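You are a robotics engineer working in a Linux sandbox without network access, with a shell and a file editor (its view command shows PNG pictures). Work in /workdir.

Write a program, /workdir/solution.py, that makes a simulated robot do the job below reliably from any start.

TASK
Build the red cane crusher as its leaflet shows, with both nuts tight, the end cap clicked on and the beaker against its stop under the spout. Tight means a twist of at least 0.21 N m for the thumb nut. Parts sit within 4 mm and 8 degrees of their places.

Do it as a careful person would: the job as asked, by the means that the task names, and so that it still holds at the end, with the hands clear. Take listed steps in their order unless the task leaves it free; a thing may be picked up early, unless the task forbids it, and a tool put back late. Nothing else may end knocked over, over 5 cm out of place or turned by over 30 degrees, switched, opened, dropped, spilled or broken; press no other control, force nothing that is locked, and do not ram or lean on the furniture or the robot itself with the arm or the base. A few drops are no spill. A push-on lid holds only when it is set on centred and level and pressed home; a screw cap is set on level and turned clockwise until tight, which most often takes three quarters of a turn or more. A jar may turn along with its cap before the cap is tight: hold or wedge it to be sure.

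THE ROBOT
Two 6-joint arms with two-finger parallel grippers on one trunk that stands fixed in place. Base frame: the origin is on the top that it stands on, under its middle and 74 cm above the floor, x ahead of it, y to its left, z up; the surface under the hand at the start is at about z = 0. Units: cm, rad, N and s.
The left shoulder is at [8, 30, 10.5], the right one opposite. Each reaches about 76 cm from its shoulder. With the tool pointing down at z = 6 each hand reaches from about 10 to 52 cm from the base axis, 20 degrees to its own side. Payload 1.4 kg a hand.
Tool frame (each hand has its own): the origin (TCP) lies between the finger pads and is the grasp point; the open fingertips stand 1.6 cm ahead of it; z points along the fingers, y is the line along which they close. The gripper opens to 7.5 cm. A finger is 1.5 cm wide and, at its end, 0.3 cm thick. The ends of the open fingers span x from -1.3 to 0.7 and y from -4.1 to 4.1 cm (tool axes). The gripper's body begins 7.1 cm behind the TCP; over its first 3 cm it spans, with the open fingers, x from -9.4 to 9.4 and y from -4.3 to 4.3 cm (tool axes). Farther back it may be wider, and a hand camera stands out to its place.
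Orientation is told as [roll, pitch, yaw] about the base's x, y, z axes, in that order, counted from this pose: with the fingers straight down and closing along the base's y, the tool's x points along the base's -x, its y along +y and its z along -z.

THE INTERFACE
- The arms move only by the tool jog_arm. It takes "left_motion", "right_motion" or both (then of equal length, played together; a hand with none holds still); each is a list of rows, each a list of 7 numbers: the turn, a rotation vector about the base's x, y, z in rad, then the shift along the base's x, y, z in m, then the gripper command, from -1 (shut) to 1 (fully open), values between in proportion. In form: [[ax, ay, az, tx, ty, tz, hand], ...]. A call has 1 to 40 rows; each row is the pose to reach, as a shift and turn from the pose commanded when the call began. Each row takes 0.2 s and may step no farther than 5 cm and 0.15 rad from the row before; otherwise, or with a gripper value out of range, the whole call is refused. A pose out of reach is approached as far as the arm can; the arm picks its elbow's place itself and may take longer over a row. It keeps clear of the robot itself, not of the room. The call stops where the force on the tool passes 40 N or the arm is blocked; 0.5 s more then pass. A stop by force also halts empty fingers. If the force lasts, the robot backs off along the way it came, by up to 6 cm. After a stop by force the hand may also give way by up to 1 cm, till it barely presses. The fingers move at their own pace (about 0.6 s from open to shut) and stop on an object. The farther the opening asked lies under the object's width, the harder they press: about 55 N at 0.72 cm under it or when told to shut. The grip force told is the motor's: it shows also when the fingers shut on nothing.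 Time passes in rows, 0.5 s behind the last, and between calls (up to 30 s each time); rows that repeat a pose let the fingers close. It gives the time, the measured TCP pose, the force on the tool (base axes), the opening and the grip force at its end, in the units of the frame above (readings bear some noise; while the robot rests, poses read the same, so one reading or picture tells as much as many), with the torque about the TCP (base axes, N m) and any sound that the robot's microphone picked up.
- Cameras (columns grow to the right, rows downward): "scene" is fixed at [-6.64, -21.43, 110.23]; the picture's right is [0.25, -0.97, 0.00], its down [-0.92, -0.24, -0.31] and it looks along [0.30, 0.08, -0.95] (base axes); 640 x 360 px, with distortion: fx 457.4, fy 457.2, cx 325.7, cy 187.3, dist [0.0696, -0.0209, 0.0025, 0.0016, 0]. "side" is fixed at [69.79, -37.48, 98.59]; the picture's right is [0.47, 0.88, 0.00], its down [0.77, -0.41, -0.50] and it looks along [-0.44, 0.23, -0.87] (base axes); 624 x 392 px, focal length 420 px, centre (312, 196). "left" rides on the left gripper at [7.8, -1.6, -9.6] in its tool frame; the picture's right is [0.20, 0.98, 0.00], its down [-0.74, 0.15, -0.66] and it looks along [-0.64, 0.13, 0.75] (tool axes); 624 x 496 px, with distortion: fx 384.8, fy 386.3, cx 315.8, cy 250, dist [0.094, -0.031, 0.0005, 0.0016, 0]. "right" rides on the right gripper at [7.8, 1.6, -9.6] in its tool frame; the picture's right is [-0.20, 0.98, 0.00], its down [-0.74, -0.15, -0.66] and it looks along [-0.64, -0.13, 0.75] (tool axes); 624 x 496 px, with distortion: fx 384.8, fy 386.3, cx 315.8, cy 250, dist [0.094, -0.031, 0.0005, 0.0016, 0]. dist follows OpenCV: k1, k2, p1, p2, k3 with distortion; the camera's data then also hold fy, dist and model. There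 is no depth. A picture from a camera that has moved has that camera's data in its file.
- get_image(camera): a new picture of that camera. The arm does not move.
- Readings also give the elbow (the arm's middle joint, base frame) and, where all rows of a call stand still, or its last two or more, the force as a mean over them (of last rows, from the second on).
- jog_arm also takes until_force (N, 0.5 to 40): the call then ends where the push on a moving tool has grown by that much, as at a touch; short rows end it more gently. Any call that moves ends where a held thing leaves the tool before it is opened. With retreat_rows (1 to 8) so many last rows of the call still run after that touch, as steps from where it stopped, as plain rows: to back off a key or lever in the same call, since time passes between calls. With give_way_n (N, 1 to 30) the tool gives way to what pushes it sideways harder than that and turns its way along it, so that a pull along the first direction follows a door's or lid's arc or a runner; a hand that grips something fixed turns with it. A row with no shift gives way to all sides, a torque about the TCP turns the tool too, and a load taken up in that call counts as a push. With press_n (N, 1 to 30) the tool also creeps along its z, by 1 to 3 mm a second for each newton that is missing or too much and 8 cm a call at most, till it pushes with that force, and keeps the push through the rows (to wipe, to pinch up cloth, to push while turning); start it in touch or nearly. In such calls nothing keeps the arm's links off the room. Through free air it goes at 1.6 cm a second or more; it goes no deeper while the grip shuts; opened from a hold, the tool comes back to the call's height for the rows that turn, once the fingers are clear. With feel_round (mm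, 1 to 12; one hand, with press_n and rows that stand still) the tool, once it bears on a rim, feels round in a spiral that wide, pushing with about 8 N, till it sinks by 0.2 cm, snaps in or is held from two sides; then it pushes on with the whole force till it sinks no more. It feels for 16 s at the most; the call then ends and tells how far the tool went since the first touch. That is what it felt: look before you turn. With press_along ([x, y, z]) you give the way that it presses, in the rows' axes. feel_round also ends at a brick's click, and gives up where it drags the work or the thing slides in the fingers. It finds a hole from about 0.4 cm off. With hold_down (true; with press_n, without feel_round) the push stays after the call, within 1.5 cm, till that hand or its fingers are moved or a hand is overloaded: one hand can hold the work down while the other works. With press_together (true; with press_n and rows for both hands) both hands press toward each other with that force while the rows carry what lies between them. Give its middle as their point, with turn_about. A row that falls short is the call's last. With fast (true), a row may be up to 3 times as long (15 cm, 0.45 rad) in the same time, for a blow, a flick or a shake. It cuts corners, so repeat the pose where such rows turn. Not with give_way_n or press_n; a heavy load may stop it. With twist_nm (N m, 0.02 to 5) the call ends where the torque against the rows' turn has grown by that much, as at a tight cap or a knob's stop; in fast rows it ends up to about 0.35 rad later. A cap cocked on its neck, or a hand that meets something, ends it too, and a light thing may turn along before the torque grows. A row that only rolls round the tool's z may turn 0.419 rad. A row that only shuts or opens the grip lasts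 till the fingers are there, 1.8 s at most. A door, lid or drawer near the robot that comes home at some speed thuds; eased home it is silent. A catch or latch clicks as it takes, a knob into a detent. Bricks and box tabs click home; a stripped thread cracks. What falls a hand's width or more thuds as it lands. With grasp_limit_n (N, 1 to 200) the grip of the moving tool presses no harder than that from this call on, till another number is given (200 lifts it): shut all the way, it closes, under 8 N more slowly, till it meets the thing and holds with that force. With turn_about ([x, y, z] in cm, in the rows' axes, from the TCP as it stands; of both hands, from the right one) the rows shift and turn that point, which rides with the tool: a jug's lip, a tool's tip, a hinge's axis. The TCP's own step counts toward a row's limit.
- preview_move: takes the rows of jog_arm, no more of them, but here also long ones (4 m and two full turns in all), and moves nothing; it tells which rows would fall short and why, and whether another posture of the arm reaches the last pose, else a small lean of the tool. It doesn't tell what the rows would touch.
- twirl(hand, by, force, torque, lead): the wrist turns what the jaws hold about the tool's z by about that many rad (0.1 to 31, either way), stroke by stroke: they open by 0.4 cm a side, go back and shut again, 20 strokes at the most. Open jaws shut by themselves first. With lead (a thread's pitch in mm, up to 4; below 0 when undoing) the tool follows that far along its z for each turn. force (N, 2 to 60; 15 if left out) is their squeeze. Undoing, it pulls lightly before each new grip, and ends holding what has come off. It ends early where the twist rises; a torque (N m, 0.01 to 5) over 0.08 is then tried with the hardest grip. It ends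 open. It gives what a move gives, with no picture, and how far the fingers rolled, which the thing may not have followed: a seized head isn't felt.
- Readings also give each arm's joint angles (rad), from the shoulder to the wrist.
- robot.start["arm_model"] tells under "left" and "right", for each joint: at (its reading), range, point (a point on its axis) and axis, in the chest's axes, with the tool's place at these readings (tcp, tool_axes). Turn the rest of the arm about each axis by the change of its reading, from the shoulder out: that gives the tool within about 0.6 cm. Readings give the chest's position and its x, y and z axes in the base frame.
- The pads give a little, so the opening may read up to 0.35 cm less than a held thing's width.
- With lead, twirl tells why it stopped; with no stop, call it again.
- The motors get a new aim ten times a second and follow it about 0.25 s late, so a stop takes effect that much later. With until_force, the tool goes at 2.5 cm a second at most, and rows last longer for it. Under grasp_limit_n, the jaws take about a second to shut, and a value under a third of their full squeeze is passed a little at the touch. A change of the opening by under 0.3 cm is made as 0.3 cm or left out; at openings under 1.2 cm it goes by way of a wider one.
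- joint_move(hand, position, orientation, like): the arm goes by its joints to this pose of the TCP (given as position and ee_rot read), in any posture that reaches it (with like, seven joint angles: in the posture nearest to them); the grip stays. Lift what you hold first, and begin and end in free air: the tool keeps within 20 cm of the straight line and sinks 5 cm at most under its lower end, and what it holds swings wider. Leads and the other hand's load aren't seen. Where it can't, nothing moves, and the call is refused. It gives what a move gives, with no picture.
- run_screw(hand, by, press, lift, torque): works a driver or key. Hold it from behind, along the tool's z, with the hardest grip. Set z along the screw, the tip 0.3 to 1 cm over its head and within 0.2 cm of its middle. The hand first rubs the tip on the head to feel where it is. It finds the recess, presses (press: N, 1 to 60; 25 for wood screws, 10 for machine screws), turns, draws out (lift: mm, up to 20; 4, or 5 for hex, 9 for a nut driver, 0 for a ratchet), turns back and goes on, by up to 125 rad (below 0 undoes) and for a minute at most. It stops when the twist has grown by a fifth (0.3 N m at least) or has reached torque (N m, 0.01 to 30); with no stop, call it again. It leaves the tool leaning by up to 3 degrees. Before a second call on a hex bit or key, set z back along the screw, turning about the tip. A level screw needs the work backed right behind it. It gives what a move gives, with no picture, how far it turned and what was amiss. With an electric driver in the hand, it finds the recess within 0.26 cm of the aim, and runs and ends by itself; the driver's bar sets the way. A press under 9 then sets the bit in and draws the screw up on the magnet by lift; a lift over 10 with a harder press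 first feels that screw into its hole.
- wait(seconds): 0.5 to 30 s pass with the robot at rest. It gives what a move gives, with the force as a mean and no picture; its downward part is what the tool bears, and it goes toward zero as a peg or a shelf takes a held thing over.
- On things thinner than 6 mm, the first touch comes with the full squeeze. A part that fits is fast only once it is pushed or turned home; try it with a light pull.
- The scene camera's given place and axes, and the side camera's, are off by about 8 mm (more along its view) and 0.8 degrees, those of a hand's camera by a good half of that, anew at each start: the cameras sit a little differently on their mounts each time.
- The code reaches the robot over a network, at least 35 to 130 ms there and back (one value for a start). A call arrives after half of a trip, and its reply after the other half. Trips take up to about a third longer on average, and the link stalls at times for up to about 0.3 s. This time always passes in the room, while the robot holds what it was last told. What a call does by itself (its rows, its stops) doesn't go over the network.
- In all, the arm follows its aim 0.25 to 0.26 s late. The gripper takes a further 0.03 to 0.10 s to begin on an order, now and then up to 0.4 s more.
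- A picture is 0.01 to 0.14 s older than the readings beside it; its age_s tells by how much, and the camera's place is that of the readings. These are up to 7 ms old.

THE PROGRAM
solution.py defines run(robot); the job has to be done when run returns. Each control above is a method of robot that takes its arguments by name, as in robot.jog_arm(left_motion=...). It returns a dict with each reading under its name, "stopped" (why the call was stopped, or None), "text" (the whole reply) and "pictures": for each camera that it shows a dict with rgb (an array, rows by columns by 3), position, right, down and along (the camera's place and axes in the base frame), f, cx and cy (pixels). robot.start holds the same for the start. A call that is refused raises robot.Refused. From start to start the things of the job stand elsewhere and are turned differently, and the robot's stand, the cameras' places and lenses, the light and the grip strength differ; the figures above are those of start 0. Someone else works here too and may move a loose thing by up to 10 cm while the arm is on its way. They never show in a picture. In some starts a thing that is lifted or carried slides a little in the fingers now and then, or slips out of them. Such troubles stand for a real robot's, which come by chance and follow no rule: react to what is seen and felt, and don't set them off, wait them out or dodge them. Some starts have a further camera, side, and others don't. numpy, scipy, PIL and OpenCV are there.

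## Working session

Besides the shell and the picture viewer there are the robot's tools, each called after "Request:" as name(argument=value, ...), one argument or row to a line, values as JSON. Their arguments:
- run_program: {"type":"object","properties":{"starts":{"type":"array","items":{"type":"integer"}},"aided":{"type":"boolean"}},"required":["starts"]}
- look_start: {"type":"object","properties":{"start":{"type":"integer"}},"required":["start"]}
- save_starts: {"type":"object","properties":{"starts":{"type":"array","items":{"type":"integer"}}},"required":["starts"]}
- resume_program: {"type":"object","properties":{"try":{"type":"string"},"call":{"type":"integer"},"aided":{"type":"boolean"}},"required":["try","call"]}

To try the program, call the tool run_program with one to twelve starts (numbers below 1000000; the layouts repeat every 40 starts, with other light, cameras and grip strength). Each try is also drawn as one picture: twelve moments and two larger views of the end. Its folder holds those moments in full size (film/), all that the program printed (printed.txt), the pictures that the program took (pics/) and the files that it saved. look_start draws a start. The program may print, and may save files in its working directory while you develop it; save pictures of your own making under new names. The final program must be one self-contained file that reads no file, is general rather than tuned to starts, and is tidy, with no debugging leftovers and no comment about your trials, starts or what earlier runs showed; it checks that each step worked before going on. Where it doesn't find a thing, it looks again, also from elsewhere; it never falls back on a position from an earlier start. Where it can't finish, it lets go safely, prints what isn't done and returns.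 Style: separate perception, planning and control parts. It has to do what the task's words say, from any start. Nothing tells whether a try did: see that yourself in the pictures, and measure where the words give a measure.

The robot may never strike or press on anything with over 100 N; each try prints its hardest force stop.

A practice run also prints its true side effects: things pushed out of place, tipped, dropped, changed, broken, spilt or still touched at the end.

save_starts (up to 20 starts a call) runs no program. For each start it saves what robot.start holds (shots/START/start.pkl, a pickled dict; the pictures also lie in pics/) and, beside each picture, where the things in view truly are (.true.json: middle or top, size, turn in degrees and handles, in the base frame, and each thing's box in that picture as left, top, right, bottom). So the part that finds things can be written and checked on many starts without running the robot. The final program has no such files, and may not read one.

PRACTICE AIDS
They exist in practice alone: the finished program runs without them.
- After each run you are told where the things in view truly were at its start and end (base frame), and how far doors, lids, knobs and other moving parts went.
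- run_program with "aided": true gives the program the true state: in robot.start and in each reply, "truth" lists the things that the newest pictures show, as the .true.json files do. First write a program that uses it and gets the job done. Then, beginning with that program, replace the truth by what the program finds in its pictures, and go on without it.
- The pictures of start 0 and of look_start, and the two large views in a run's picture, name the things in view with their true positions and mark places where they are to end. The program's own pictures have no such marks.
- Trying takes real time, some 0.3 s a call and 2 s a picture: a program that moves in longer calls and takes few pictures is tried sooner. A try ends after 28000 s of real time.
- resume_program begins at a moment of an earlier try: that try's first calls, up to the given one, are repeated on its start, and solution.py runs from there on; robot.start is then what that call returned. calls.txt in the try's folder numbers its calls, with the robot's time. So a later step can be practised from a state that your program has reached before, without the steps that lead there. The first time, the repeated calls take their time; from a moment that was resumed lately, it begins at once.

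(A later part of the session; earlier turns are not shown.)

```bash
cd /workdir; cat src/h_plan.py
```

```text
LEANS = np.arange(-180, 180, 7.5) * DEG
SLOPE = 0.04
LEG_EFFORT = 3.0
GRAZE = 0.3


@functools.cache
def holds_for(kind, grip):
    """The tool's poses in a part's frame for a grip, by lean and by turn about its axis, and which of them keep the
    rest of the hand off the part."""
    down = np.c_[np.sin(LEANS), 0 * LEANS, np.cos(LEANS)]
    contact = np.tile([np.interp(grip.depth, (0, 1), (-0.3, 0.15)), 0, grip.depth], (len(LEANS), 1))
    if grip.past:
        ahead = down * np.sign(down[:, 2:]) * (np.abs(down[:, 2:]) > 0.2)
        farthest = (([[0.75, 0, FINGER_TIP], [-0.35, 0, FINGER_TIP]] - contact[0]) @ ahead.T).max(0)
        contact += ahead * (farthest - np.where(down[:, 2] > 0, *grip.past))[:, None]
    leaning = pose(axes=rot_about(Y, -LEANS) @ TOOL_DOWN) @ pose(-contact)
    holds = pose(grip.point) @ spin(np.arange(grip.turns) * 2 * np.pi / grip.turns) @ leaning[:, None]
    balls = np.r_[hand_balls("left", grip.width + 0.1), hand_balls("right", grip.width + 0.1)]
    points = carry(holds if kind.fold == 1 else holds[:, :1], balls[:, :3])
    gaps = np.min([solid.distance(points) for solid in kind.shape.rough], 0) - balls[:, 3]
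    return holds, np.broadcast_to((gaps > np.where(balls[:, 2] < -6.6, 0.2, 0.0)).all(-1), holds.shape[:2])


def edge_on(kind, holds):
    """The effort that it adds to holds if the hand's camera sees the plate edge on from them."""
    heights = carry(holds, [(7.8, 0, -9.6), (7.8, 0, -14.0)])[..., 2] - 0.4
    return 1.5 * ramp(-np.abs(heights), -3, -1).sum(-1) * (kind is PLATE)


@functools.cache
def passing_efforts(kind):
    """The effort of passing a flat part from each hold of either hand to each hold of the other."""
    balls = hand_balls("left", 0.0)
    balls = np.r_[balls[np.unique(np.round(balls[:, [0, 2]] / 2.2), axis=0, return_index=True)[1]], balls[:3]]
    holds, possible = (np.concatenate([holds_for(kind, grip)[k].reshape(-1, *shape) for grip in kind.grips])
                       for k, shape in enumerate([(4, 4), ()]))
    own = np.repeat([grip.effort / 2 + 1.5 * kind.mass * abs(grip.point[0]) for grip in kind.grips], 2 * len(LEANS))
    own += edge_on(kind, holds)
    places, gaps = carry(holds[possible], balls[:, :3])[..., ::2], np.zeros((len(holds), len(holds)))
    for row, mine in zip(np.flatnonzero(possible), places):
        apart = cdist(places.reshape(-1, 2), mine).reshape(len(places), len(balls), -1)
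        gaps[row, possible] = (apart - balls[:, 3] - balls[:, 3:]).min((1, 2))
    efforts = np.where(gaps > 3.8, LEG_EFFORT + own + own[:, None] + 1.5 * ramp(-gaps, -6, -3.8), np.inf)
    return np.block([[efforts + np.inf, efforts], [efforts, efforts + np.inf]])


def levelled(kind, at):
    """A round part's pose, turned about its axis so that its y is level."""
    return at if kind.fold == 1 else at @ spin(np.arctan2(at[2, 1], at[2, 0]))


def posture_efforts(space, tools, shifts):
    """How awkward it is to take tool poses, each at all the shifts; infinite where it cannot be done."""
    q = np.array([space.arm.joints_for(shifted(tools, shift)) for shift in shifts])
    room = space.arm.room(q).min(0)
    gaps = np.where(room > 0.018, 1.5, -9.0)
    for postures in q:
        free = gaps > -GRAZE
        gaps[free] = np.minimum(gaps[free], space.clearance(postures[free], 1.5, SLOPE))
    stretch = norm((tools[:, :3, 3] - space.arm.foot()[:3, 3])[:, :2]) / 60
    blind = ramp(tools[:, 2, :3] @ space.arm.mount()[:3, 2], -0.45, 0.0)
    tight = 0.7 * np.exp(-gaps / 0.4) - 30 * np.minimum(gaps, 0)
    failed = sum(4 * np.exp(-(travel_between(q[-1], bad) / 0.4) ** 2) for bad in space.arm.failed_in)
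    efforts = 0.08 / np.maximum(room, 0.01) + 0.6 * (1 + tools[:, 2, 2]) + 0.5 * stretch ** 2 + 1.5 * blind
    return np.where(gaps > -GRAZE, efforts + tight + failed, np.inf)


def way_in(scene, seat):
    """The shifts from a seat at which its part is let go, is half way, and waits before the first gate."""
    out = scene.base.frame.at[:3, :3] @ seat.out
    return np.outer((seat.drop, (seat.drop + seat.gates[0]) / 2, seat.gates[0] + 0.8), out)


def way_off(scene, part):
    """The shift that frees a part from where it lies, be that under something or in the way into a seat."""
    base, at = scene.base.frame.at, part.frame.world()
    for seat in SEATS:
        along, across = seat.offset(inverse(base) @ at)
        if seat.kind is part.kind and across < 0.7 and -0.5 < along < seat.gates[0]:
            return base[:3, :3] @ seat.out * (seat.gates[0] + 0.8 - along)
    shifts = np.r_[[0 * Z, 2.5 * Z], 2.5 * heading(np.arange(12) * np.pi / 6) + 1.2 * Z]
    middles = carry(at, part.kind.balls[:, :3]) + shifts[:, None]
    gaps = np.min([solid.distance(middles) - part.kind.balls[:, 3] for solid in scene.walls()], (0, 2))
    return shifts[1 if gaps[1] > min(gaps[0] - 0.1, 0.3) else 1 + gaps[1:].argmax()]


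@dataclass
class Leg:
    """One move of a part by one hand: into its seat, to the other hand for the leg `then`, or onto the table, where
    `rest` holds the poses in which it is let go and in which it then lies."""
    part: Part
    hand: str
    grip: Grip
    hold: np.ndarray
    rest: tuple = None
    effort: float = 0.0
    then: object = None


class Handling:
    """Plans how a part gets to its seat: by which hand and grip, and where it is set down and gripped anew."""

    def __init__(self, arms, scene, part):
        self.scene, self.part, self.kind = scene, part, part.kind
        self.solids, self.start = scene.solids([part]), levelled(part.kind, part.frame.world())
        self.spaces = {(hand, grip): Space(arms[hand], hand_balls(hand, min(grip.width + 0.7, FULL_OPENING)), self.solids)
                       for hand in HANDS for grip in self.kind.grips}

    def efforts(self, at, shifts):
        """For each hand and grip, the effort of each hold on the part in a pose, and when shifted from there."""
        found = {}
        for (hand, grip), space in self.spaces.items():
            holds, possible = holds_for(self.kind, grip)
            tools = at @ holds
            ends = carry(tools, [[9, 0, -10.7], [-9.4, 0, -7]])[..., 2]
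            possible = possible & (ends.min(-1) > 1) & (tools[..., 2, 2] < 0.2) & (np.abs(tools[..., 2, 1]) < 0.5)
            lever = np.cross(carry(at, self.kind.centre) - carry(at, grip.point), Z)
            strain = 0.098 * self.kind.mass * np.abs(tools[..., :3, 1] @ lever)
            swing = 15 * strain + 8 * ramp(strain, 0.06, 0.11) * (self.kind is not PLATE)
            found[hand, grip] = np.where(possible, grip.effort / 2 + swing + edge_on(self.kind, holds), np.inf)
            found[hand, grip][possible] += posture_efforts(space, tools[possible], shifts)
        return found

    def _merged(self, efforts):
        """Efforts in one row; a round part's holds that differ only by their turn count as one."""
        return np.concatenate([each.ravel() if self.kind.fold == 1 else each.min(1) for each in efforts.values()])

    def _with_leeway(self, efforts):
        """Efforts that allow for a part which comes to lie a little differently in the fingers."""
        if self.kind.fold != 1:
            turned = ndimage.maximum_filter1d(efforts, 3, 1, mode="wrap")
            efforts = turned if self.kind is GEAR else (efforts + np.minimum(turned, efforts + 6)) / 2
        leant = ndimage.maximum_filter1d(efforts, 3, 0, mode="wrap")
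        return (2 * efforts + np.minimum(leant, efforts + 3)) / 3

    def first_leg(self, seat):
        taking = self.efforts(self.start, (0 * Z, way_off(self.scene, self.part)))
        direct = self.efforts(self.scene.base.frame.at @ pose(seat.place), way_in(self.scene, seat))
        direct = self._merged({key: self._with_leeway(each) for key, each in direct.items()})
        take = self._merged(taking)
        if np.isinf(take).all() or np.isinf(direct).all():
            raise Trouble(f"no hand can take the {self.kind.name} " + ("there" if np.isinf(direct).all() else "up"))
        if self.kind is PLATE:
            return self._passes(taking, direct)
        onward, rests, via = direct, [None], np.zeros(len(direct), int)
        if (take + onward).min() > take.min() + direct.min() + LEG_EFFORT + 1.5:
            rests, puts, takes = zip((None, onward + np.inf, onward + np.inf), *self._rests())
            puts, takes, later = np.array(puts), np.array(takes), direct
            for _ in range(3):
                by_rest = puts + (takes + later).min(1, keepdims=True) + LEG_EFFORT
                later = np.minimum(later, by_rest.min(0))
            via = np.where(by_rest.min(0) < onward, by_rest.argmin(0), 0)
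            onward = np.minimum(onward, by_rest.min(0))
        best = int(np.argmin(take + onward))
        if np.isinf(take[best] + onward[best]):
            raise Trouble(f"no way to bring the {self.kind.name} to its seat")
        log("plan", self.kind.name, round(take[best], 1), round(onward[best], 1))
        return self._leg(taking, best, rests[via[best]], take[best] + onward[best])

    def _passes(self, taking, direct):
        """The first of the legs by which the part best goes from hand to hand till it is held as its seat asks."""
        passing, later = passing_efforts(self.kind), [direct]
        for _ in range(3):
            later.append(np.minimum(direct, (passing + later[-1]).min(1)))
        efforts = self._merged(taking) + later.pop()
        if np.isinf(efforts).all():
            raise Trouble(f"no way to bring the {self.kind.name} to its seat")
        index = efforts.argmin()
        first = last = self._leg(taking, index, None, efforts.min())
        while later and (passing[index] + later[-1]).min() < direct[index]:
            index = (passing[index] + later.pop()).argmin()
            last.then = self._leg(taking, index, None, 0.0)
            last = last.then
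        return first

    def _leg(self, taking, best, rest, effort):
        """The leg that begins with the hold at an index of the merged efforts."""
        for (hand, grip), efforts in taking.items():
            if best < (efforts.size if self.kind.fold == 1 else len(efforts)):
                index = np.unravel_index(best, efforts.shape) if self.kind.fold == 1 else (best, efforts[best].argmin())
                hold = inverse(self.part.frame.world()) @ self.start @ holds_for(self.kind, grip)[0][index]
                return Leg(self.part, hand, grip, hold, rest, effort)
            best -= efforts.size if self.kind.fold == 1 else len(efforts)

    def turning_leg(self, poses):
        """The leg in whose hold the part is best taken through poses."""
        each = [self.efforts(at, [0 * Z]) for at in poses]
        taking = {key: sum(efforts[key] for efforts in each) for key in self.spaces}
        if np.isinf(self._merged(taking)).all():
            raise Trouble(f"no hand can turn the {self.kind.name}")
        return self._leg(taking, self._merged(taking).argmin(), None, 0.0)

    def grabbing_leg(self):
        """A leg that takes a small part across any of its sides, to set it down in the open."""
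        yaws, leans, rolls, rises = lattice(np.arange(36) * np.pi / 18, LEANS[15:34], (-0.2, 0, 0.2), (0, 0.3, 0.6)).T
        axes, middle = rot_about(Z, yaws) @ rot_about(Y, leans) @ rot_about(X, rolls) @ TOOL_DOWN, self.part.middle()
        corners, tools = carry(self.start, self.kind.corners), pose(middle - 0.9 * axes[..., 2], axes)
        tools[:, 2, 3] += rises
        widths = 2 * np.abs((corners - middle) @ axes[..., 1].T).max(0)
        legs = []
        for hand in HANDS:
            space = Space(self.spaces[hand, self.kind.grips[0]].arm, hand_balls(hand, widths.max() + 0.3), self.solids)
            efforts = posture_efforts(space, tools, (0 * Z, way_off(self.scene, self.part)))
            efforts += 2 * widths + 4 * rises + 3 * np.abs(rolls) + 20
            k = efforts.argmin()
            grip = Grip(self.kind.shape.middle, widths[k] + 0.1, slack=widths[k] - 1.3)
            legs.append(Leg(self.part, hand, grip, inverse(self.part.frame.world()) @ tools[k], None, efforts[k]))
        return min(legs, key=lambda leg: leg.effort)

    def _rests(self):
        """The part's rests on the table, each with the efforts to let it go there and to take it up again."""
        for let_go, lying in rests_for(self.scene, self.part):
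            falls = not np.allclose(let_go, lying)
            put = self._merged(self.efforts(let_go, [0.1 * Z]))
            take = self._merged(self.efforts(lying, [0.1 * Z])) if falls else put
            yield (let_go, lying), put + 0.3 + 0.5 * falls + 0.3 * (lying[2, 2] < 0.99), take + 0.3


def plan_leg(arms, scene, seat):
    """The first leg of the easiest way to fill a seat."""
    legs, trouble = [], Trouble(f"no {seat.kind.name} is to be found")
    for part in sorted(scene.loose(seat.kind), key=lambda each: norm(each.middle() - scene.base.middle()) - 99 * each.frame.at[2, 2]):
        if not any(leg.effort < 4.5 for leg in legs):
            handling = Handling(arms, scene, part)
            try:
                legs.append(handling.first_leg(seat))
            except Trouble as latest:
                trouble = latest
            if part.kind.shape.size < 3 and all(leg.effort > 20 for leg in legs):
                legs.append(handling.grabbing_leg())
    if all(np.isinf(leg.effort) for leg in legs):
        raise trouble
    return min(legs, key=lambda leg: leg.effort)


def rests_for(scene, part):
    """Poses in which a part may be let go on the table, each with the pose in which it then lies."""
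    kind, tall = part.kind, standing(scene.solids([part]) + TRUNK)
    axis = X if kind.fold == 1 else Y
    for spot in free_spots(scene, tall, 8 if kind.fold == 1 else 5):
        for tilts, angle in itertools.product(kind.puts, np.arange(8) * np.pi / 4):
            if tilts[0] or not angle or kind.fold == 1:
                turns = [rot_about(Z, angle) @ rot_about(axis, tilt * DEG) for tilt in tilts]
                rest = [kind.resting(turn, spot, spot[2] + 0.05) for turn in turns]
                corners = spot + 1.08 * (carry(rest[0], kind.corners) - spot)
                inside = carry(rest[0], kind.balls[:, :3])
                if (min((solid.distance(inside) - kind.balls[:, 3]).min() for solid in tall) > 1.4
                        and (kind.fold != 1 or np.abs(scene.ground(corners) - spot[2]).max() < 0.3)):
                    yield rest


def topples_for(scene, part, rng):
    """Like the rests, but with the part turned anyhow; those from which it topples least come first."""
    kind, turns = part.kind, Rotation.random(400, rng).as_matrix()
    heights = turns[:, 2] @ kind.centre - (kind.corners @ turns[:, 2].T).min(0)
    spots = free_spots(scene, standing(scene.solids([part]) + TRUNK), 4)
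    for turn, spot in zip(turns[np.argsort(heights)], itertools.cycle(spots)):
        if kind is not PLATE or turn[2, 2] > 0.5:
            yield kind.resting(turn, spot, spot[2] + 0.05), kind.resting(rot_about(X, 30 * DEG), spot, spot[2])


def standing(solids):
    """The solids that stand out above the boards."""
    return [solid for solid in solids if solid.at[2, 3] + solid.half @ np.abs(solid.at[2, :3]) > 1.5]


def free_spots(scene, tall, count):
    """Level places on the table with room for a hand round them, well apart from each other."""
    y = scene.base.frame.at[1, 3]
    points = Chart((12, 46), (y - 50, y + 52), 2.0).points(0.0).reshape(-1, 3)
    room = np.min([solid.distance(points + z * Z) for solid in tall for z in (1.5, 7)], 0)
    near = np.array([norm(points[:, :2] - (6, 30 * side)) for side in (1, -1)])
    merit = np.minimum(room, 11) - 0.25 * np.abs(near - 36).min(0) - 0.1 * np.maximum(near.max(0) - 50, 0)
    spots = []
    for k in np.argsort(-merit):
        if len(spots) < count and room[k] > 3.5 and all(norm(points[k, :2] - spot[:2]) > 11 for spot in spots):
            levels = scene.levels(points[k], 3.2)
            if len(levels) == 1:
                spots.append(np.r_[points[k, :2], levels])
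    return spots


def follows(kind, before, after, point):
    """The motion of a part from one pose to another, a round one's turn about its axis left out."""
    if kind.fold == 1:
        return after @ inverse(before)
    start = carry(before, point)
    return shifted(turn_about(start, rot_onto(before[:3, 2], after[:3, 2])), carry(after, point) - start)


def meeting_pose(spaces, holds, rng):
    """A part's pose in free air in which both hands can take their holds on it, and draw back from them."""
    poses = pose(rng.uniform((18, -28, 10), (42, 28, 38), (60000, 3)), Rotation.random(60000, rng).as_matrix())
    for hand, space in spaces.items():
        poses = poses[space.arm.room(space.arm.joints_for(poses @ holds[hand])) > 0.15]
    efforts, q = np.zeros(len(poses)), {}
    for hand, space in spaces.items():
        q[hand] = space.arm.joints_for(poses @ holds[hand])
        efforts += 2 * ramp(-space.clearance(q[hand]), -4, -1.5)
        efforts += sum(posture_efforts(space, poses @ holds[hand] @ pose(-back * Z), [0 * Z]) for back in (0, 5)) / 2
    left, right = (spaces[hand].arm for hand in HANDS)
    for k in np.argsort(efforts)[:40]:
        beside = right.balls(q["right"][k], hand_balls("right", FULL_OPENING))
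        if efforts[k] < 12 and Space(left, hand_balls("left", FULL_OPENING), [], beside).clearance(q["left"][k]) > 0.7:
            log("meeting", len(poses), efforts[k], poses[k][:3, 3], poses[k][:3, 2])
            return poses[k]
    raise Trouble("the hands find no place to meet")


def side_views(space, lens, worker, points, eye, screens, present, rng):
    """The postures from which an arm's camera best sees points, across the line of sight from another eye."""
    middle = points.mean(0)
    q = np.r_[[present], view_postures(space, middle[None], (14, 42), rng, 150)]
    merits = []
    for posture in q:
        picture = imagined(space, lens, posture, worker)
        near = points + 1.2 * unit(picture.eye() - points)
        seen = picture.shows(near, 50, 0.1)
        seen[seen] = unhidden(near[seen], picture.eye(), screens)
        ray = picture.eye() - middle
        across = norm(np.cross(unit(ray), unit(eye - middle))) * ramp(unit(ray)[2], -0.1, 0.3)
        merits.append(seen.mean() ** 2 * (0.2 + across) / max(norm(ray), 18))
    merits[0] *= 1.4 * (space.clearance(present)[0] > 1.5)
    log("side view", np.max(merits) * 18, int(np.argmax(merits)))
    return [q[k] for k in np.argsort(merits)[:-4:-1] if merits[k] > 0.002]


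def longest_stroke(space, at):
    """The tool's poses, in clockwise order, of the longest turn that an arm can give a nut; and its effort."""
    holds, possible = holds_for(NUT, NUT.grips[0])
    turns, best = spin(-np.arange(48) * np.pi / 24), (np.inf, None)
    for hold in holds[possible[:, 0] & (np.abs(LEANS) < 1.1), 0]:
        tools = at @ turns @ hold
        efforts = np.tile(posture_efforts(space, tools, [0 * Z, 0.4 * Z]), 2)
        for count in range(3, 18):
            sums = np.convolve(efforts, np.ones(count), "valid")[:48] / count + 25 / count
            if sums.min() < best[0]:
                best = sums.min(), tools[(sums.argmin() + np.arange(count)) % 48]
    return best


def best_pose(arm, solids, in_tool, opening, poses, shifts):
    """The one of a held part's poses that the arm takes with the least effort, also when shifted from there."""
    space = Space(arm, hand_balls(arm.hand, min(opening + 0.6, FULL_OPENING)), solids)
    for short in (0.0, 0.15, 0.3):
        efforts = posture_efforts(space, poses @ inverse(in_tool), [shifts[0] + short * unit(shifts[-1]), *shifts[1:]])
        if np.isfinite(efforts).any():
            return poses[efforts.argmin()]
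    raise Trouble(f"the {arm.hand} hand cannot bring the part there as it holds it")
```

```bash
cd /workdir; cat src/i_drive.py; cat dev/lib.py | head -80; cat dev/sub.py; cat tmp/q3.py
```

```text
# ======================================================================================================================
# Control: moving the arms
# ======================================================================================================================

class Driver:
    """Moves the arms, keeps their readings and takes their pictures. Postures are true joints unless called read."""
    STIFFNESS = np.array([250.0, 250.0, 250.0, 10.0, 10.0, 10.0])
    LAG = np.array([0.05, 0.1, 0.1, 0.28, 0.25, 0.3]) * DEG

    def __init__(self, robot):
        self.robot, self.readings = robot, dict(robot.start)
        self.lenses = {hand: robot.start["pictures"][hand] for hand in HANDS}
        self.arms, self.drawn = ({hand: Arm(hand) for hand in HANDS} for _ in range(2))
        self.aim = {hand: self.read(hand) for hand in HANDS}
        self.lead = {hand: np.zeros(6) for hand in HANDS}
        self.push = {hand: np.zeros(3) for hand in HANDS}
        self.asked = dict.fromkeys(HANDS, FULL_OPENING)
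        self.load = dict.fromkeys(HANDS, 0.0)
        self.wish = {hand: self.joints(hand) for hand in HANDS}
        self.sounds = []

    def read(self, hand):
        axes = Rotation.from_euler("xyz", self.readings[f"{hand}_ee_rot"]).as_matrix() @ TOOL_DOWN
        return self.drawn[hand].joints_for(pose(self.readings[f"{hand}_position"], axes))

    def joints(self, hand):
        return self.arms[hand].true_joints(self.read(hand), self.load[hand])

    def give(self, hand, q):
        """By how much the load and the push keep the joints from their aims."""
        arm = self.arms[hand]
        pushing = self.push[hand] @ arm.jacobian(q, arm.tool(q)[..., :3, 3])[..., 3:, :] / 100
        return (arm.torques(q, self.load[hand]) - arm.torques(q) - pushing) / self.STIFFNESS

    def relax(self, hand):
        """Aims the arm where it is, so that it neither bears nor presses on anything."""
        q = self.joints(hand)
        self.load[hand], self.push[hand] = 0.0, np.zeros(3)
        self.play(hand, [q] * 2)

    def tool(self, hand):
        return self.arms[hand].tool(self.joints(hand))

    def opening(self, hand):
        return self.readings[f"{hand}_opening"]

    def balls(self, hand):
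        return self.arms[hand].balls(self.joints(hand), hand_balls(hand, self.opening(hand)))

    def picture(self, hand):
        shot = self.robot.get_image(camera=hand)["pictures"][hand]
        frame = Frame(self.tool(hand) @ self.arms[hand].mount(), doubt(0.2 * DEG, 0.08))
        return Picture(shot, hand, self.read(hand), frame, [self.balls(each) for each in HANDS])

    def play(self, hand, postures, openings=None, **options):
        """Aims at one posture after the other, 0.2 s each. Returns why the arm stopped early, or None."""
        postures = np.array(postures)
        if np.isnan(postures).any():
            raise Trouble(f"the {hand} arm cannot reach there")
        aims = self.arms[hand].read_joints(postures, self.load[hand]) - self.give(hand, postures)
        for aim, step in zip(aims, np.diff(postures, axis=0, prepend=[self.wish[hand]])):
            self.lead[hand] = np.clip(self.lead[hand] + step, -self.LAG, self.LAG)
            aim[:] = np.clip(aim + self.lead[hand], JOINT_LOW - 0.012, JOINT_HIGH + 0.012)
        self.wish[hand] = postures[-1]
        openings = np.broadcast_to(self.asked[hand] if openings is None else openings, len(aims))
        steps = step_between(*(self.drawn[hand].tool(q) for q in (np.r_[[self.aim[hand]], aims[:-1]], aims)))
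        counts = np.ceil(np.maximum(norm(steps[:, :3]) / 0.135, norm(steps[:, 3:]) / 4.5) + 1e-9).astype(int)
        aims = np.concatenate([np.linspace(a, b, count + 1)[1:]
                               for a, b, count in zip([self.aim[hand], *aims], aims, counts)])
        openings = np.repeat(np.clip(openings, 0, FULL_OPENING), counts)
        for first in range(0, len(aims), 40):
            part = slice(first, first + 40)
            rows = step_between(self.drawn[hand].tool(self.aim[hand]), self.drawn[hand].tool(aims[part]))
            rows = np.c_[rows[:, :3], rows[:, 3:] / 100, 2 * openings[part] / FULL_OPENING - 1]
            try:
                reply = self.robot.jog_arm(**{f"{hand}_motion": rows.tolist()}, **options)
            except self.robot.Refused as refusal:
                raise Trouble(f"a move of the {hand} arm was refused ({refusal})") from refusal
            self.readings = {**self.readings, **reply}
            self.sounds += [reply["heard"]] if reply.get("heard") else []
            self.aim[hand], self.asked[hand] = aims[part][-1], openings[part][-1]
            stopped = reply["stopped"] or next((key for key in reply if "as far as" in key or "short" in key), None)
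            if stopped:
                self.aim[hand], self.wish[hand] = self.read(hand), self.joints(hand)
                return stopped
        return None

    def fingers(self, hand, opening):
        self.play(hand, [self.wish[hand]] * 3, opening)

    def follow(self, hand, way, speed=20.0, opening=None):
        """Goes along postures in free air at about `speed` cm a second, slowing down at each of them."""
        if len(way) < 2:
            return
        postures = []
        for a, b in zip(way, way[1:]):
            sweep = np.abs(b - a) @ [35, 30, 28, 20, 15, 10]
            count = int(np.ceil(0.62 * sweep / (0.2 * speed))) + 1
            share = np.linspace(0, 1, count + 1)[1:, None]
            postures += list(a + (b - a) * (0.4 * share + 0.6 * share ** 2 * (3 - 2 * share)))
        stopped = self.play(hand, postures + [way[-1]], opening)
        if stopped:
            raise Trouble(f"the {hand} arm stopped on its way ({stopped})")

    def line(self, hand, goal, start=None, step=0.5):
        """The postures that take the tool straight to a pose."""
        arm = self.arms[hand]
        start = arm.tool(self.wish[hand]) if start is None else start
        whole = step_between(start, goal)
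        count = int(max(norm(whole[3:]), 12 * norm(whole[:3])) / step) + 1
        q = arm.joints_for(nudged(start, whole * np.linspace(0, 1, count + 1)[1:, None]))
        if arm.room(q).min() < -0.01:
            raise Trouble(f"the {hand} arm cannot reach along its line")
        return q

    def reach(self, hand, goal, speed=5.0):
        """Takes the tool straight to a pose nearby."""
        stopped = self.play(hand, self.line(hand, goal, step=0.2 * speed))
        if stopped:
            raise Trouble(f"the {hand} arm stopped on its way ({stopped})")


import sys,pickle,glob,time,os
os.environ['OMP_NUM_THREADS']='1'
sys.path.insert(0,'/workdir');sys.path.insert(0,'/workdir/tmp')
from mont import mont
from truth import truth
exec(compile(''.join(open(f).read() for f in sorted(glob.glob('/workdir/src/*.py'))),'/workdir/tmp/all.py','exec'))
open('/workdir/tmp/all.py','w').write(''.join(open(f).read() for f in sorted(glob.glob('/workdir/src/*.py'))))
cv2.setNumThreads(1)
np.set_printoptions(precision=2,suppress=True,linewidth=170)
NOM={h:Arm(h) for h in HANDS}
def rpy(e): return Rotation.from_euler('xyz',e).as_matrix()@TOOL_DOWN
def old(run):
    out=[]
    for f in sorted(glob.glob(f'/workdir/runs/{run}/p*.pkl')):
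        d=pickle.load(open(f,'rb'))
        if d['cam'] in HANDS and d['tag']!='grip':
            L=d['last'];d['q']={h:NOM[h].joints_for(pose(L[h+'_position'],rpy(L[h+'_ee_rot']))) for h in HANDS};d['shot']=d['r']['pictures'][d['cam']];out.append(d)
    return out
def oldpic(d,M,cov=doubt(.12*DEG,.05)):
    h=d['cam'];B=[M[k].balls(M[k].true_joints(d['q'][k]),hand_balls(k,d['last'][k+'_opening'])) for k in HANDS]
    return Picture(d['shot'],h,d['q'][h],Frame(M[h].camera(d['q'][h])[0],cov),B)
def models(): return {h:Arm(h) for h in HANDS}
def showm(M):
    for h in HANDS: v=M[h].values;print('  ',h,'off',v[:6]/DEG,'sag',v[6:12]/DEG,'mount',v[12:15]/DEG,v[15:18],'foot',v[18:21]/DEG,v[21:])
def loadK(s):
    D=old(f'005_start{s}')+(old(f'008_start{s}') if s!=22 else [])
    a,b,cams,sup,*_=pickle.load(open(f'/workdir/tmp/K{s}.pkl','rb'));M=models();M['left'].values=a;M['right'].values=b
    P=[oldpic(d,M) for d in D]
    for p,c,n in zip(P,cams,sup):
        if n>60: p.frame.at=c;p.frame.cov=doubt(.05*DEG,.03)
        p.n=n
    return P,M
def tri(obs):
    A=0;b=0
    for p,px in obs:
        r=unit(p.frame.at[:3,:3]@np.r_[p.slopes([px])[0],1]);m=np.eye(3)-np.outer(r,r);A=A+m;b=b+m@p.eye()
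    x=np.linalg.solve(A,b);return x,max(norm(p.project(x)[0]-px) for p,px in obs)
def draw(o,size=300,pad=1.15,mark=True,r=12):
    pts,px,n,w=o.lay();c=(px.min(0)+px.max(0))/2;half=max(12,(px.max(0)-px.min(0)).max()/2*pad);k=size/2/half
    M=np.array([[-k,0,size/2+k*c[0]],[0,-k,size/2+k*c[1]]]);im=cv2.warpAffine((255*(o.picture.rgb[:,:,::-1]/255.)**0.8).astype(np.uint8),M,(size,size),flags=cv2.INTER_CUBIC)
    if mark:
        for p in px@M[:,:2].T+M[:,2]: cv2.circle(im,tuple(np.round(p*16).astype(int)),r,(255,255,0),-1,cv2.LINE_AA,4)
    return im

def survey(run,M=None):
    """pictures of a dev run, as the program would have them"""
    M=M or models();P=[]
    meta=pickle.load(open(f'/workdir/runs/{run}/meta.pkl','rb'));files=sorted(glob.glob(f'/workdir/runs/{run}/keep/*.png'));files=[f for f in files if not os.path.basename(f).startswith('000')]
    assert len(files)==len(meta),(len(files),len(meta))
    for m,f in zip(meta,files):
        L=m['last'];q={h:NOM[h].joints_for(pose(L[h+'_position'],rpy(L[h+'_ee_rot']))) for h in HANDS}
        d=dict(cam=m['cam'],last=L,q=q,shot=dict(m['lens'],rgb=cv2.imread(f)[:,:,::-1].copy()))
        P.append(oldpic(d,M));P[-1].d=d
    return P,M
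def sheet(P,cols=6,scale=.42,out='/workdir/tmp/a.png'):
    ims=[]
    for k,p in enumerate(P):
        im=np.ascontiguousarray((p if isinstance(p,np.ndarray) else p.rgb)[::-1,::-1,::-1]);cv2.putText(im,str(k),(5,45),0,1.6,(0,255,255),3);ims.append(im)
    mont(ims,cols,out,scale)
def calib(run):
    """survey pictures with their (cached) unanchored calibration"""
    P,M=survey(run);f=f'/workdir/tmp/U{run}.pkl'
    if not os.path.exists(f):
        C=Calibration(M,P);pickle.dump((M['left'].values,M['right'].values,{k:v for k,v in vars(C).items() if k not in('arms','pictures')}),open(f,'wb'));return P,M,C
    M['left'].values,M['right'].values,v=pickle.load(open(f,'rb'));C=Calibration.__new__(Calibration);vars(C).update(v,arms=M,pictures=P);C._place_cameras();return P,M,C
def reball(P,M):
    for p in P: p.place_robot([M[k].balls(M[k].true_joints(p.d['q'][k]),hand_balls(k,p.d['last'][k+'_opening'])) for k in HANDS])
def tbase(s):
    b=[t for t in truth(s%40) if t['name']=='crusher base'][0];return b['centre'][:2],b['yaw']
def anchored(s):
    run=f'012_start{s}';P,M=survey(run)
    M['left'].values,M['right'].values,v,b=pickle.load(open(f'/workdir/tmp/A{run}.pkl','rb'));C=Calibration.__new__(Calibration);vars(C).update(v,arms=M,pictures=P);C._place_cameras();reball(P,M);return P,M,C,b
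def gauge(s,b):
    c,y=tbase(s);return b@inverse(pose((*c,0))@spin(y*DEG))
def crops(P,x,n=3,half=9,size=380):
    x=np.array(x,float);c=[p for p in P if p.shows(x+np.array([[0,0,0],[2,2,0],[-2,-2,0],[2,-2,0],[-2,2,0]]),15).all()];c.sort(key=lambda p:norm(p.eye()-x));out=[]
    for p in c[:n]:
        px,d=p.project(x);k=size/2/(half*p.focal[0]/d)
        out.append(cv2.warpAffine((255*(p.rgb[:,:,::-1]/255.)**0.8).astype(np.uint8),np.array([[-k,0,size/2+k*px[0]],[0,-k,size/2+k*px[1]]]),(size,size),flags=cv2.INTER_CUBIC))
    return out+[np.zeros((size,size,3),np.uint8)]*(n-len(out))
def sub(f,a,b,n=1):
    f=f if '/' in f else [x for x in __import__('glob').glob('/workdir/src/%s*.py'%f)][0]
    s=open(f).read();assert a in s,(f,a);open(f,'w').write(s.replace(a,b) if n==0 else s.replace(a,b,n))
def between(f,a,b,new):
    """replace from the start of a up to (not including) b; b None = to the end"""
    f=f if '/' in f else [x for x in __import__('glob').glob('/workdir/src/%s*.py'%f)][0]
    s=open(f).read();i=s.index(a);j=len(s) if b is None else s.index(b,i+1);open(f,'w').write(s[:i]+new+s[j:])
import sys;sys.path.insert(0,'dev')
from lib import *
import time
rows=[]
for run,hi,spots in (('027_start18',160,[(50.19,24.92,2.3),(51.84,22.94,2.5),(53.7,21.8,2.4)]),('027_start0',180,[(47.22,9.76,2.5),(47.55,4.15,2.5),(48.5,8.5,2.2)])):
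    S,P=runall(run,0,hi)
    for p in P: p.frame.cov=None if p.n<100 else p.frame.cov
    for sp in spots:
        sp=np.array(sp);t0=time.time()
        V=best_views(P,sp,2.0,5,S.screens())
        m=identify(S,P,sp,[SHORT_ROLL],False)
        print(run,sp,[p.n for p in V],m.part.middle().round(1),m.part.frame.at[:3,2].round(2),round(m.evidence),round(m.fit,2),has_room(S,m.part),'%.1f'%(time.time()-t0))
        ins=carry(m.part.frame.at,m.part.kind.balls[:,:3]);print('   ',ins[:,2].min().round(2),S.is_open(m.part.middle(),True),[round(s.distance(ins).min(),2) for s in S.walls()+S.floors(2.5) if s.distance(ins).min()<.5])
        rows.append(np.hstack([draw(Outline(p,SHORT_ROLL.shape,m.part.frame,S.screens()),250) if len(Outline(p,SHORT_ROLL.shape,m.part.frame,S.screens()).rows) else np.zeros((250,250,3),np.uint8) for p in V[:3]]))
cv2.imwrite('tmp/a.png',np.hstack([np.vstack(rows[:3]),np.vstack(rows[3:])]))
```

```bash
cd /workdir; cat src/d_sight.py; sed -n 80,200p dev/lib.py
```

```text
# ======================================================================================================================
# Perception: matching shapes with pictures
# ======================================================================================================================

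BORDER = 50


def doubt(turn, shift):
    """A covariance of a pose from the spreads of its turn and of its shift."""
    return np.diag(np.r_[np.ones(3) * turn, np.ones(3) * shift] ** 2)


@dataclass(eq=False)
class Frame:
    """An uncertain pose, told in its parent's frame."""
    at: np.ndarray
    cov: np.ndarray
    parent: object = None

    def world(self):
        return self.parent.world() @ self.at if self.parent else self.at

    def chain(self):
        return [self] + (self.parent.chain() if self.parent else [])


def sample(image, pixels):
    flat = pixels.reshape(len(pixels), -1, 2).astype(np.float32)
    values = cv2.remap(image, flat, None, cv2.INTER_LINEAR, borderMode=cv2.BORDER_REPLICATE)
    return values.reshape(pixels.shape[:-1] + image.shape[2:])


class Picture:
    """A picture with its lens, its camera's frame and the balls of the robot that may hide things in it."""

    def __init__(self, shot, hand, read, frame, robot_balls):
        self.rgb, self.hand, self.read, self.frame = shot["rgb"], hand, read, frame
        self.place_robot(robot_balls)
        self.focal = np.array([shot["f"], shot.get("fy", shot["f"])])
        self.centre = np.array([shot["cx"], shot["cy"]])
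        self.dist = np.array(shot.get("dist", np.zeros(5)), float)
        self.size = np.array(self.rgb.shape[1::-1])

    def place_robot(self, balls):
        """Keeps the balls of the robot's pieces, each as middles and radii, in the camera's frame."""
        middles, radii = (np.concatenate(column) for column in zip(*balls))
        self.robot_balls = carry(inverse(self.frame.world()), middles), radii

    def eye(self):
        return self.frame.world()[:3, 3]

    def project(self, points):
        """Pixels and depths of points."""
        local = carry(inverse(self.frame.world()), np.reshape(points, (-1, 3))).reshape(np.shape(points))
        x, y = np.moveaxis(np.clip(local[..., :2] / np.maximum(local[..., 2:], 0.5), -1.4, 1.4), -1, 0)
        k1, k2, p1, p2, k3 = self.dist
        r2 = x * x + y * y
        gain = 1 + r2 * (k1 + r2 * (k2 + r2 * k3))
        bent = np.stack([x * gain + 2 * p1 * x * y + p2 * (r2 + 2 * x * x),
                         y * gain + 2 * p2 * x * y + p1 * (r2 + 2 * y * y)], -1)
        return bent * self.focal + self.centre, local[..., 2]

    def slopes(self, pixels):
        """x / z and y / z in the camera's frame for pixels."""
        lens = np.array([[self.focal[0], 0, self.centre[0]], [0, self.focal[1], self.centre[1]], [0, 0, 1]])
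        return cv2.undistortPoints(np.array(pixels, float).reshape(-1, 1, 2), lens, self.dist)[:, 0]

    def on_level(self, pixels, z):
        """Where the rays of pixels meet the level z."""
        rays = np.c_[self.slopes(pixels), np.ones(len(pixels))] @ self.frame.world()[:3, :3].T
        return self.eye() + rays * ((z - self.eye()[2]) / np.minimum(rays[:, 2:], -1e-3))

    def faces(self, point, size=0.0):
        """Whether a ball may lie in the picture."""
        pixel, depth = self.project(point)
        return 3 < depth < 75 and np.all(np.abs(pixel - self.size / 2) < self.size / 2 + size * self.focal / depth)

    def shows(self, points, border=4, pad=0.18):
        """Which points lie in the picture and not behind the robot."""
        pixels, depth = self.project(points)
        seen = (depth > 3) & np.all((pixels > border) & (pixels < self.size - 1 - border), -1)
        if seen.any():
            balls, radii = self.robot_balls[0], self.robot_balls[1] + pad
            rays = carry(inverse(self.frame.world()), points[seen])
            near = in_the_way(balls, radii, rays) & (norm(balls) > radii + 2.3)
            along = unit(rays) @ balls[near].T
            seen[seen] = ~np.any((dot(balls[near], balls[near]) - along ** 2 < radii[near] ** 2) & (along > 0)
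                                 & (along < norm(rays, True)), 1)
        return seen

    def clear_of_robot(self, pad=5):
        """A mask of the pixels that do not show the robot."""
        mask = np.full(self.rgb.shape[:2], 255, np.uint8)
        middles, radii = self.robot_balls
        (pixels, depths), ranges = self.project(carry(self.frame.world(), middles)), norm(middles)
        for k in np.flatnonzero((depths > 0.55 * ranges) & (ranges > radii + 2.5)):
            size = self.focal[0] * radii[k] * ranges[k] / depths[k] ** 2
            cv2.circle(mask, pixels[k].astype(int), int(size + pad), 0, -1)
        return mask

    @functools.lru_cache(10)
    def tones(self):
        """Log brightness and two log colour ratios, smoothed."""
        mix = np.array([[0.3, 0.5, 0.2], [1.3, -1.3, 0.0], [0.45, 0.45, -0.9]], np.float32)
        return cv2.GaussianBlur(cv2.transform(cv2.log(self.rgb + np.float32(22)), mix), (0, 0), 0.8)

    @functools.lru_cache(10)
    def ridges(self):
        """Each pixel's edge as a vector at twice its angle, of a length that levels off at one; with a border."""
        gx, gy = (cv2.Scharr(self.tones(), cv2.CV_32F, d, 1 - d, scale=1 / 32) for d in (1, 0))
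        xx, yy, xy = (cv2.GaussianBlur(cv2.transform(a * b, np.ones((1, 3))), (0, 0), 0.7)
                      for a, b in ((gx, gx), (gy, gy), (gx, gy)))
        floor = max(0.022 ** 2, 3 * float(np.percentile((xx + yy)[::4, ::4], 30)))
        scale = floor + 0.6 * (xx + yy) + 0.6 * cv2.GaussianBlur(xx + yy, (0, 0), 2.5)
        return cv2.copyMakeBorder(cv2.merge([(xx - yy) / scale, 2 * xy / scale]), *[BORDER] * 4, cv2.BORDER_CONSTANT)

    def hues(self):
        """Warmth, reddishness and log brightness."""
        mix = np.array([[1, 0, -1], [1, -2, 1], [0.3, 0.5, 0.2]], np.float32)
        return cv2.transform(cv2.log(cv2.GaussianBlur(self.rgb, (0, 0), 1.0) + np.float32(12)), mix)


def in_the_way(middles, radii, rays):
    """Which balls may meet any of the rays; all are told from the eye."""
    sight = rays.mean(0)
    share = np.clip(middles @ sight / (sight @ sight), 0, 1)
    return norm(middles - share[:, None] * sight) < radii + norm(rays - sight).max()


def unhidden(points, eye, solids):
    """Which points no solid hides from the eye."""
    seen, rays = np.ones(len(points), bool), points - eye
    if len(points) and len(solids):
        middles, halves = np.array([s.at[:3, 3] for s in solids]), np.array([s.half for s in solids])
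        for solid in itertools.compress(solids, in_the_way(middles - eye, norm(halves), rays)):
            enter, leave = solid.span(eye, rays)
            seen &= ~((enter < leave - 1e-6) & (enter < 1) & (leave > 0))
    return seen


class Outline:
    """The edges of a shape that a picture should show."""

    def __init__(self, picture, shape, frame, screens=()):
        self.picture, self.frame = picture, frame
        at = frame.world()
        eye = carry(inverse(at), picture.eye())
        rows = shape.edges(eye)
        stride = max(1, int(2.5 * norm(eye - shape.middle) / picture.focal[0] / shape.pitch))
        rows = rows[::stride]
        rows = rows[unhidden(rows[:, :3] + 0.025 * rows[:, 6:9], eye, shape.fine)]
        whole = len(rows)
        points = carry(at, rows[:, :3] + 0.025 * rows[:, 6:9])
        seen = picture.shows(points)
        seen[seen] = unhidden(points[seen], picture.eye(), screens)
        self.rows, self.share = rows[seen], seen.sum() / max(whole, 1)
        self.rows[:, 9] *= stride

    def take_in(self, others):
        """Adds the edges of outlines whose frames ride on this one's."""
        self.rows = np.concatenate([self.rows] + [Shape.placed(other.rows, other.frame.at) for other in others])
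        return self

    def lay(self):
        """Points, pixels, normals in the picture and weights of the edge samples, as the frames stand now."""
        at = self.frame.world()
        points = carry(at, self.rows[:, :3])
        pixels, _ = self.picture.project(points)
        along = (self.picture.project(points + 0.01 * self.rows[:, 3:6] @ at[:3, :3].T)[0] - pixels) / 0.01
        weights = np.minimum(1.0, norm(along) * self.rows[:, 9] / 4)
        return points, pixels, unit(along)[:, ::-1] * [1, -1], weights

    def scores(self, reach=0, step=1):
        """The summed edge response for each shift in the picture, on a square of `reach` steps, and the weight."""
        _, pixels, normals, weights = self.lay()
        if not len(pixels):
            return np.zeros((2 * reach + 1,) * 2, np.float32), 0.0
        twice = (np.c_[normals[:, 0] ** 2 - normals[:, 1] ** 2, 2 * normals.prod(1)] * weights[:, None])
        if not reach:
            return np.sum(sample(self.picture.ridges(), pixels[None] + BORDER)[0] * twice, keepdims=True), weights.sum()
        span = 2 * reach * step + 1
        windows = np.lib.stride_tricks.sliding_window_view(self.picture.ridges(), (span, span), (0, 1))
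        columns, rows = np.round(np.clip(pixels, 0, self.picture.size - 1)).astype(int).T + BORDER - reach * step
        found = windows[..., ::step, ::step][rows, columns]
        return np.einsum("nkab,nk->ab", found, twice.astype(np.float32)), weights.sum()

    def misses(self, reach):
        """Points, normals and weights of the samples, with how many pixels off the nearest good edge lies. Beyond a
        reach of 3 pixels the outline is matched as a whole."""
        points, pixels, normals, weights = self.lay()
        if reach > 3:
            shifts = lattice(*[np.arange(-reach, reach + 1)] * 2)[:, ::-1]
            scores, weight = self.scores(reach)
            merit = cv2.GaussianBlur(scores, (0, 0), 0.7).ravel() * (1 - 0.15 * dot(shifts, shifts) / reach ** 2)
            return points, normals, weights * np.clip(merit.max() / (weight + 2), 0, 1), normals @ shifts[merit.argmax()]
        steps = np.arange(-reach - 1.0, reach + 1.25, 0.5)
        line = pixels[:, None] + steps[:, None] * normals[:, None]
        aside = 1.2 * normals[:, None, ::-1] * [1, -1]
        tones = sum(sample(self.picture.tones(), line + k * aside) for k in (-1, 0, 1)) / 3
        slope, steps = norm(tones[:, 2:] - tones[:, :-2]), steps[1:-1]
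        peak = (slope[:, 1:-1] >= slope[:, :-2]) & (slope[:, 1:-1] > slope[:, 2:])
        merit = peak * np.sqrt(slope[:, 1:-1]) * np.exp(-0.8 * (steps[1:-1] / reach) ** 2)
        row, k = np.arange(len(points)), merit.argmax(1) + 1
        before, top, after = (slope[row, k + d] for d in (-1, 0, 1))
        miss = steps[k] + 0.25 * (after - before) / np.maximum(2 * top - before - after, 1e-6)
        return points, normals, weights * peak.any(1) * top ** 2 / (top ** 2 + 0.025 ** 2), np.clip(miss, -9, 9)

    def pulls(self, points, normals):
        """For each frame on which the samples depend, how its step moves them along their normals (pixels)."""
        camera = self.picture.frame.world()
        local = carry(inverse(camera), points)
        rate = np.c_[normals, -dot(normals, local[:, :2]) / local[:, 2]] * self.picture.focal[0] / local[:, 2:]
        rate = rate @ camera[:3, :3].T
        mine, cameras = self.frame.chain(), self.picture.frame.chain()
        for frame in mine + cameras:
            sign = (frame in mine) - (frame in cameras)
            if sign:
                axes = frame.parent.world()[:3, :3] if frame.parent else np.eye(3)
                yield frame, sign * np.c_[np.cross(points - frame.world()[:3, 3], rate) @ axes, rate @ axes]


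def agreement(outlines):
    """How well outlines lie on edges, from about 0 to 1, and how much edge there is to tell by."""
    total, weight = np.sum([(0.0, 0.0)] + [(s[0, 0], w) for s, w in (o.scores() for o in outlines)], 0)
    return total / (weight + 2), weight


def edge_terms(outlines, frames, reach):
    """For all edge samples: how each step of the frames moves them, their weights and their misses."""
    terms = []
    for outline in outlines:
        points, normals, weights, misses = outline.misses(reach)
        rates = np.zeros((len(points), len(frames), 6), np.float32)
        for frame, pull in outline.pulls(points, normals):
            if frame in frames:
                rates[:, frames.index(frame)] = pull
        terms.append((rates.reshape(len(points), -1), weights / (1 + weights.sum() / 150), misses))
    return (np.concatenate(column) for column in zip(*terms))


def settle(outlines, priors=None, reaches=(3, 2.5, 2, 1.6, 1.6), keep=True):
    """Moves the frames so that the outlines lie on edges. With `keep`, what was learnt goes into their covariances."""
    outlines = [o for o in outlines if len(o.rows) > 3]
    frames = list(dict.fromkeys(f for o in outlines for f in o.frame.chain() + o.picture.frame.chain()))
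    frames = [f for f in frames if f.cov is not None]
    if not frames:
        return
    priors = {f: (priors or {}).get(f, f.at) for f in frames}
    stiffness = block_diag(*[np.linalg.inv(f.cov) for f in frames])
    for reach in reaches:
        rates, weights, misses = edge_terms(outlines, frames, reach)
        back = stiffness @ np.concatenate([step_between(f.at, priors[f]) for f in frames])
        step = np.zeros(len(back))
        for width in (0.6, 0.4, 0.3):
            trusted = rates.T * (weights / (1 + ((misses - rates @ step) / (width * reach)) ** 2) ** 1.5)
            knowledge = stiffness + trusted @ rates
            step = np.linalg.solve(knowledge, back + trusted @ misses)
        for frame, move in zip(frames, step.reshape(-1, 6)):
            frame.at = nudged(frame.at, move)
    if keep:
        cov = np.linalg.inv(knowledge).reshape(len(frames), 6, len(frames), 6)
        for k, frame in enumerate(frames):
            frame.cov = cov[k, :, k]


def seek(shape, at, pictures, shifts, screens=(), bonus=None):
    """The shift of a pose at which a shape's edges best meet the pictures': (evidence, shifted pose). `bonus` gives
    further scores for the shifts in a picture."""
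    middle, frame, total = carry(at, shape.middle), Frame(at, None), np.zeros(len(shifts))
    for picture in pictures:
        pixels = picture.project(np.r_[[middle], middle + shifts])[0]
        offsets = pixels[1:] - pixels[0]
        step = 1 if np.abs(offsets).max() < 14 else 2
        reach = int(min(np.abs(offsets).max() + 2, BORDER) / step)
        scores, weight = Outline(picture, shape, frame, screens).scores(reach, step)
        scores = (cv2.dilate(scores, None) + scores) / 2 + (bonus(at, picture, reach, step) if bonus else 0)
        total += sample(scores, (offsets / step + reach)[None])[0] - 0.2 * weight
    return total.max(), shifted(at, shifts[total.argmax()])


def refine(shape, at, pictures, screens, cov, reaches=(3, 2.5, 2)):
    """A shape's frame settled on pictures, with the weight of its edges and their agreement. The cameras give way as
    far as they are in doubt, and are put back."""
    frame = Frame(at, cov)
    priors = {each: each.at for each in [frame] + [picture.frame for picture in pictures]}
    for part in (reaches[:2], reaches[2:]):
        outlines = [Outline(picture, shape, frame, screens) for picture in pictures]
        settle(outlines, priors, part, keep=False)
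    fit, weight = agreement(outlines)
    for picture in pictures:
        picture.frame.at = priors[picture.frame]
    return weight, fit, frame


    return out+[np.zeros((size,size,3),np.uint8)]*(n-len(out))
TN={'brass bush':BUSH,'short roll':SHORT_ROLL,'long roll':LONG_ROLL,'spacer sleeve':SLEEVE,'top plate':PLATE,'gear':GEAR,'juice beaker':BEAKER,'thumb nut':NUT,'crank':CRANK,'end cap':CAP}
def unpack_scene(d):
    K={k.name:k for k in COUNTS};S=Scene(Part(BASE,Frame(d['base'],None)),d['wood'] if isinstance(d['wood'],tuple) else tuple(tuple(d['wood'][h]) for h in HANDS))
    S.boards=[(BOARDS[k],Frame(a,None)) for k,a in d['boards']];S.stands=[(STAND,Frame(a,None)) for a in d['stands']];S.clutter=[Solid(*c) for c in d['clutter']]
    S.parts=[Part(K[n],Frame(grounded(S,K[n],a),doubt(3*DEG,.2))) for n,a in d['parts']];return S
def run_truth(run):
    T={}
    for m in pickle.load(open(f'/workdir/runs/{run}/meta.pkl','rb')):
        for t in m['truth'] or []: T.setdefault((t['name'],tuple(np.round(t['centre']))),t)
    return list(T.values())
def compare(s,S,T):
    G=gauge(s,S.base.frame.at);bad=[];seen=set()
    for t in T:
        k=TN.get(t['name'])
        if k:
            c=carry(G,t['centre']);c=[(norm(p.middle()-c),np.arccos(.999999*p.frame.at[2,2])/DEG,i) for i,p in enumerate(S.parts) if p.kind is k]
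            e,tl,i=min(c) if c else (99,0,-1);seen.add(i)
            if e>.8 or abs(tl-t['tilt'])>8: bad.append(f"{t['name']}@{t['centre']}/{t['tilt']:.0f}: {e:.1f},{tl:.0f}")
    return bad,[f'{p.kind.name}@{p.middle().round()}' for i,p in enumerate(S.parts) if i not in seen]
def stage1(run,n=45):
    """far pictures (calibrated), later pictures, scene without parts"""
    f=f'/workdir/tmp/F{run}.pkl';d=pickle.load(open(f'/workdir/runs/{run}/scene.pkl','rb'))
    P,M=survey(run)
    if not os.path.exists(f):
        C=Calibration(M,P[:n]);reball(P[:n],M);S=unpack_scene(d);B=Part(BASE,Frame(find_base(P[:n]),None));C.anchor([B],(20,10,5,3,3,3,3,3,3,2.5,2.5,2))
        G=B.frame.at@inverse(S.base.frame.at);L=[Part(p.kind,Frame(G@p.frame.at,None)) for p in S.parts if p.kind is not GEAR and abs(p.frame.at[2,2])>.9999]
        C.anchor([B]+L,(3,3,2.5,2,1.6));G=S.base.frame.at@inverse(B.frame.at)
        pickle.dump([G@p.frame.at for p in P[:n]],open(f,'wb'))
    for h in HANDS: M[h].values=d['values'][h]
    for p in P: p.frame.at=M[p.hand].camera(p.read)[0];p.frame.cov=doubt(.2*DEG,.08)
    reball(P,M)
    for p,c in zip(P,pickle.load(open(f,'rb'))): p.frame.at=c;p.frame.cov=None
    S=unpack_scene(d);S.found,S.parts=S.parts,[];return P[:n],P[n:],S,M
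def runpic(run,n,values,load={}):
    """a run's picture by call number, placed by calibrated arms"""
    meta=pickle.load(open(f'/workdir/runs/{run}/meta.pkl','rb'));files=sorted(glob.glob(f'/workdir/runs/{run}/keep/*.png'),key=lambda f:int(os.path.basename(f).split('_')[0]))[-len(meta):]
    k=[m['n'] for m in meta].index(n);m=meta[k];L=m['last'];M=models()
    for h in HANDS: M[h].values=values[h]
    rd={h:NOM[h].joints_for(pose(L[h+'_position'],rpy(L[h+'_ee_rot']))) for h in HANDS};q={h:M[h].true_joints(rd[h],load.get(h,0)) for h in HANDS};h=m['cam']
    p=Picture(dict(m['lens'],rgb=cv2.imread(files[k])[:,:,::-1].copy()),h,rd[h],Frame(M[h].tool(q[h])@M[h].mount(),doubt(.2*DEG,.08)),[M[k].balls(q[k],hand_balls(k,L[k+'_opening'])) for k in HANDS])
    p.cams={k:M[k].tool(q[k])@M[k].mount() for k in HANDS};return p
def runall(run,lo=0,hi=10**6,fixed=True):
    """scene after the survey and the pictures between two calls"""
    d=pickle.load(open(f'/workdir/runs/{run}/scene.pkl','rb'));S=unpack_scene(d)
    ns=[m['n'] for m in pickle.load(open(f'/workdir/runs/{run}/meta.pkl','rb')) if lo<=m['n']<=hi];P=[]
    for n in ns:
        p=runpic(run,n,d['values']);p.n=n;P.append(p)
    return S,P
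def truth_in(run,S,name):
    s=int(run.split('start')[1])%40;G=gauge(s,S.base.frame.at)
    return [(carry(G,t['centre']),t['tilt'],t['yaw']) for t in pickle.load(open(f'/workdir/runs/{run}/meta.pkl','rb')) and run_truth(run) if name in t['name']]
```

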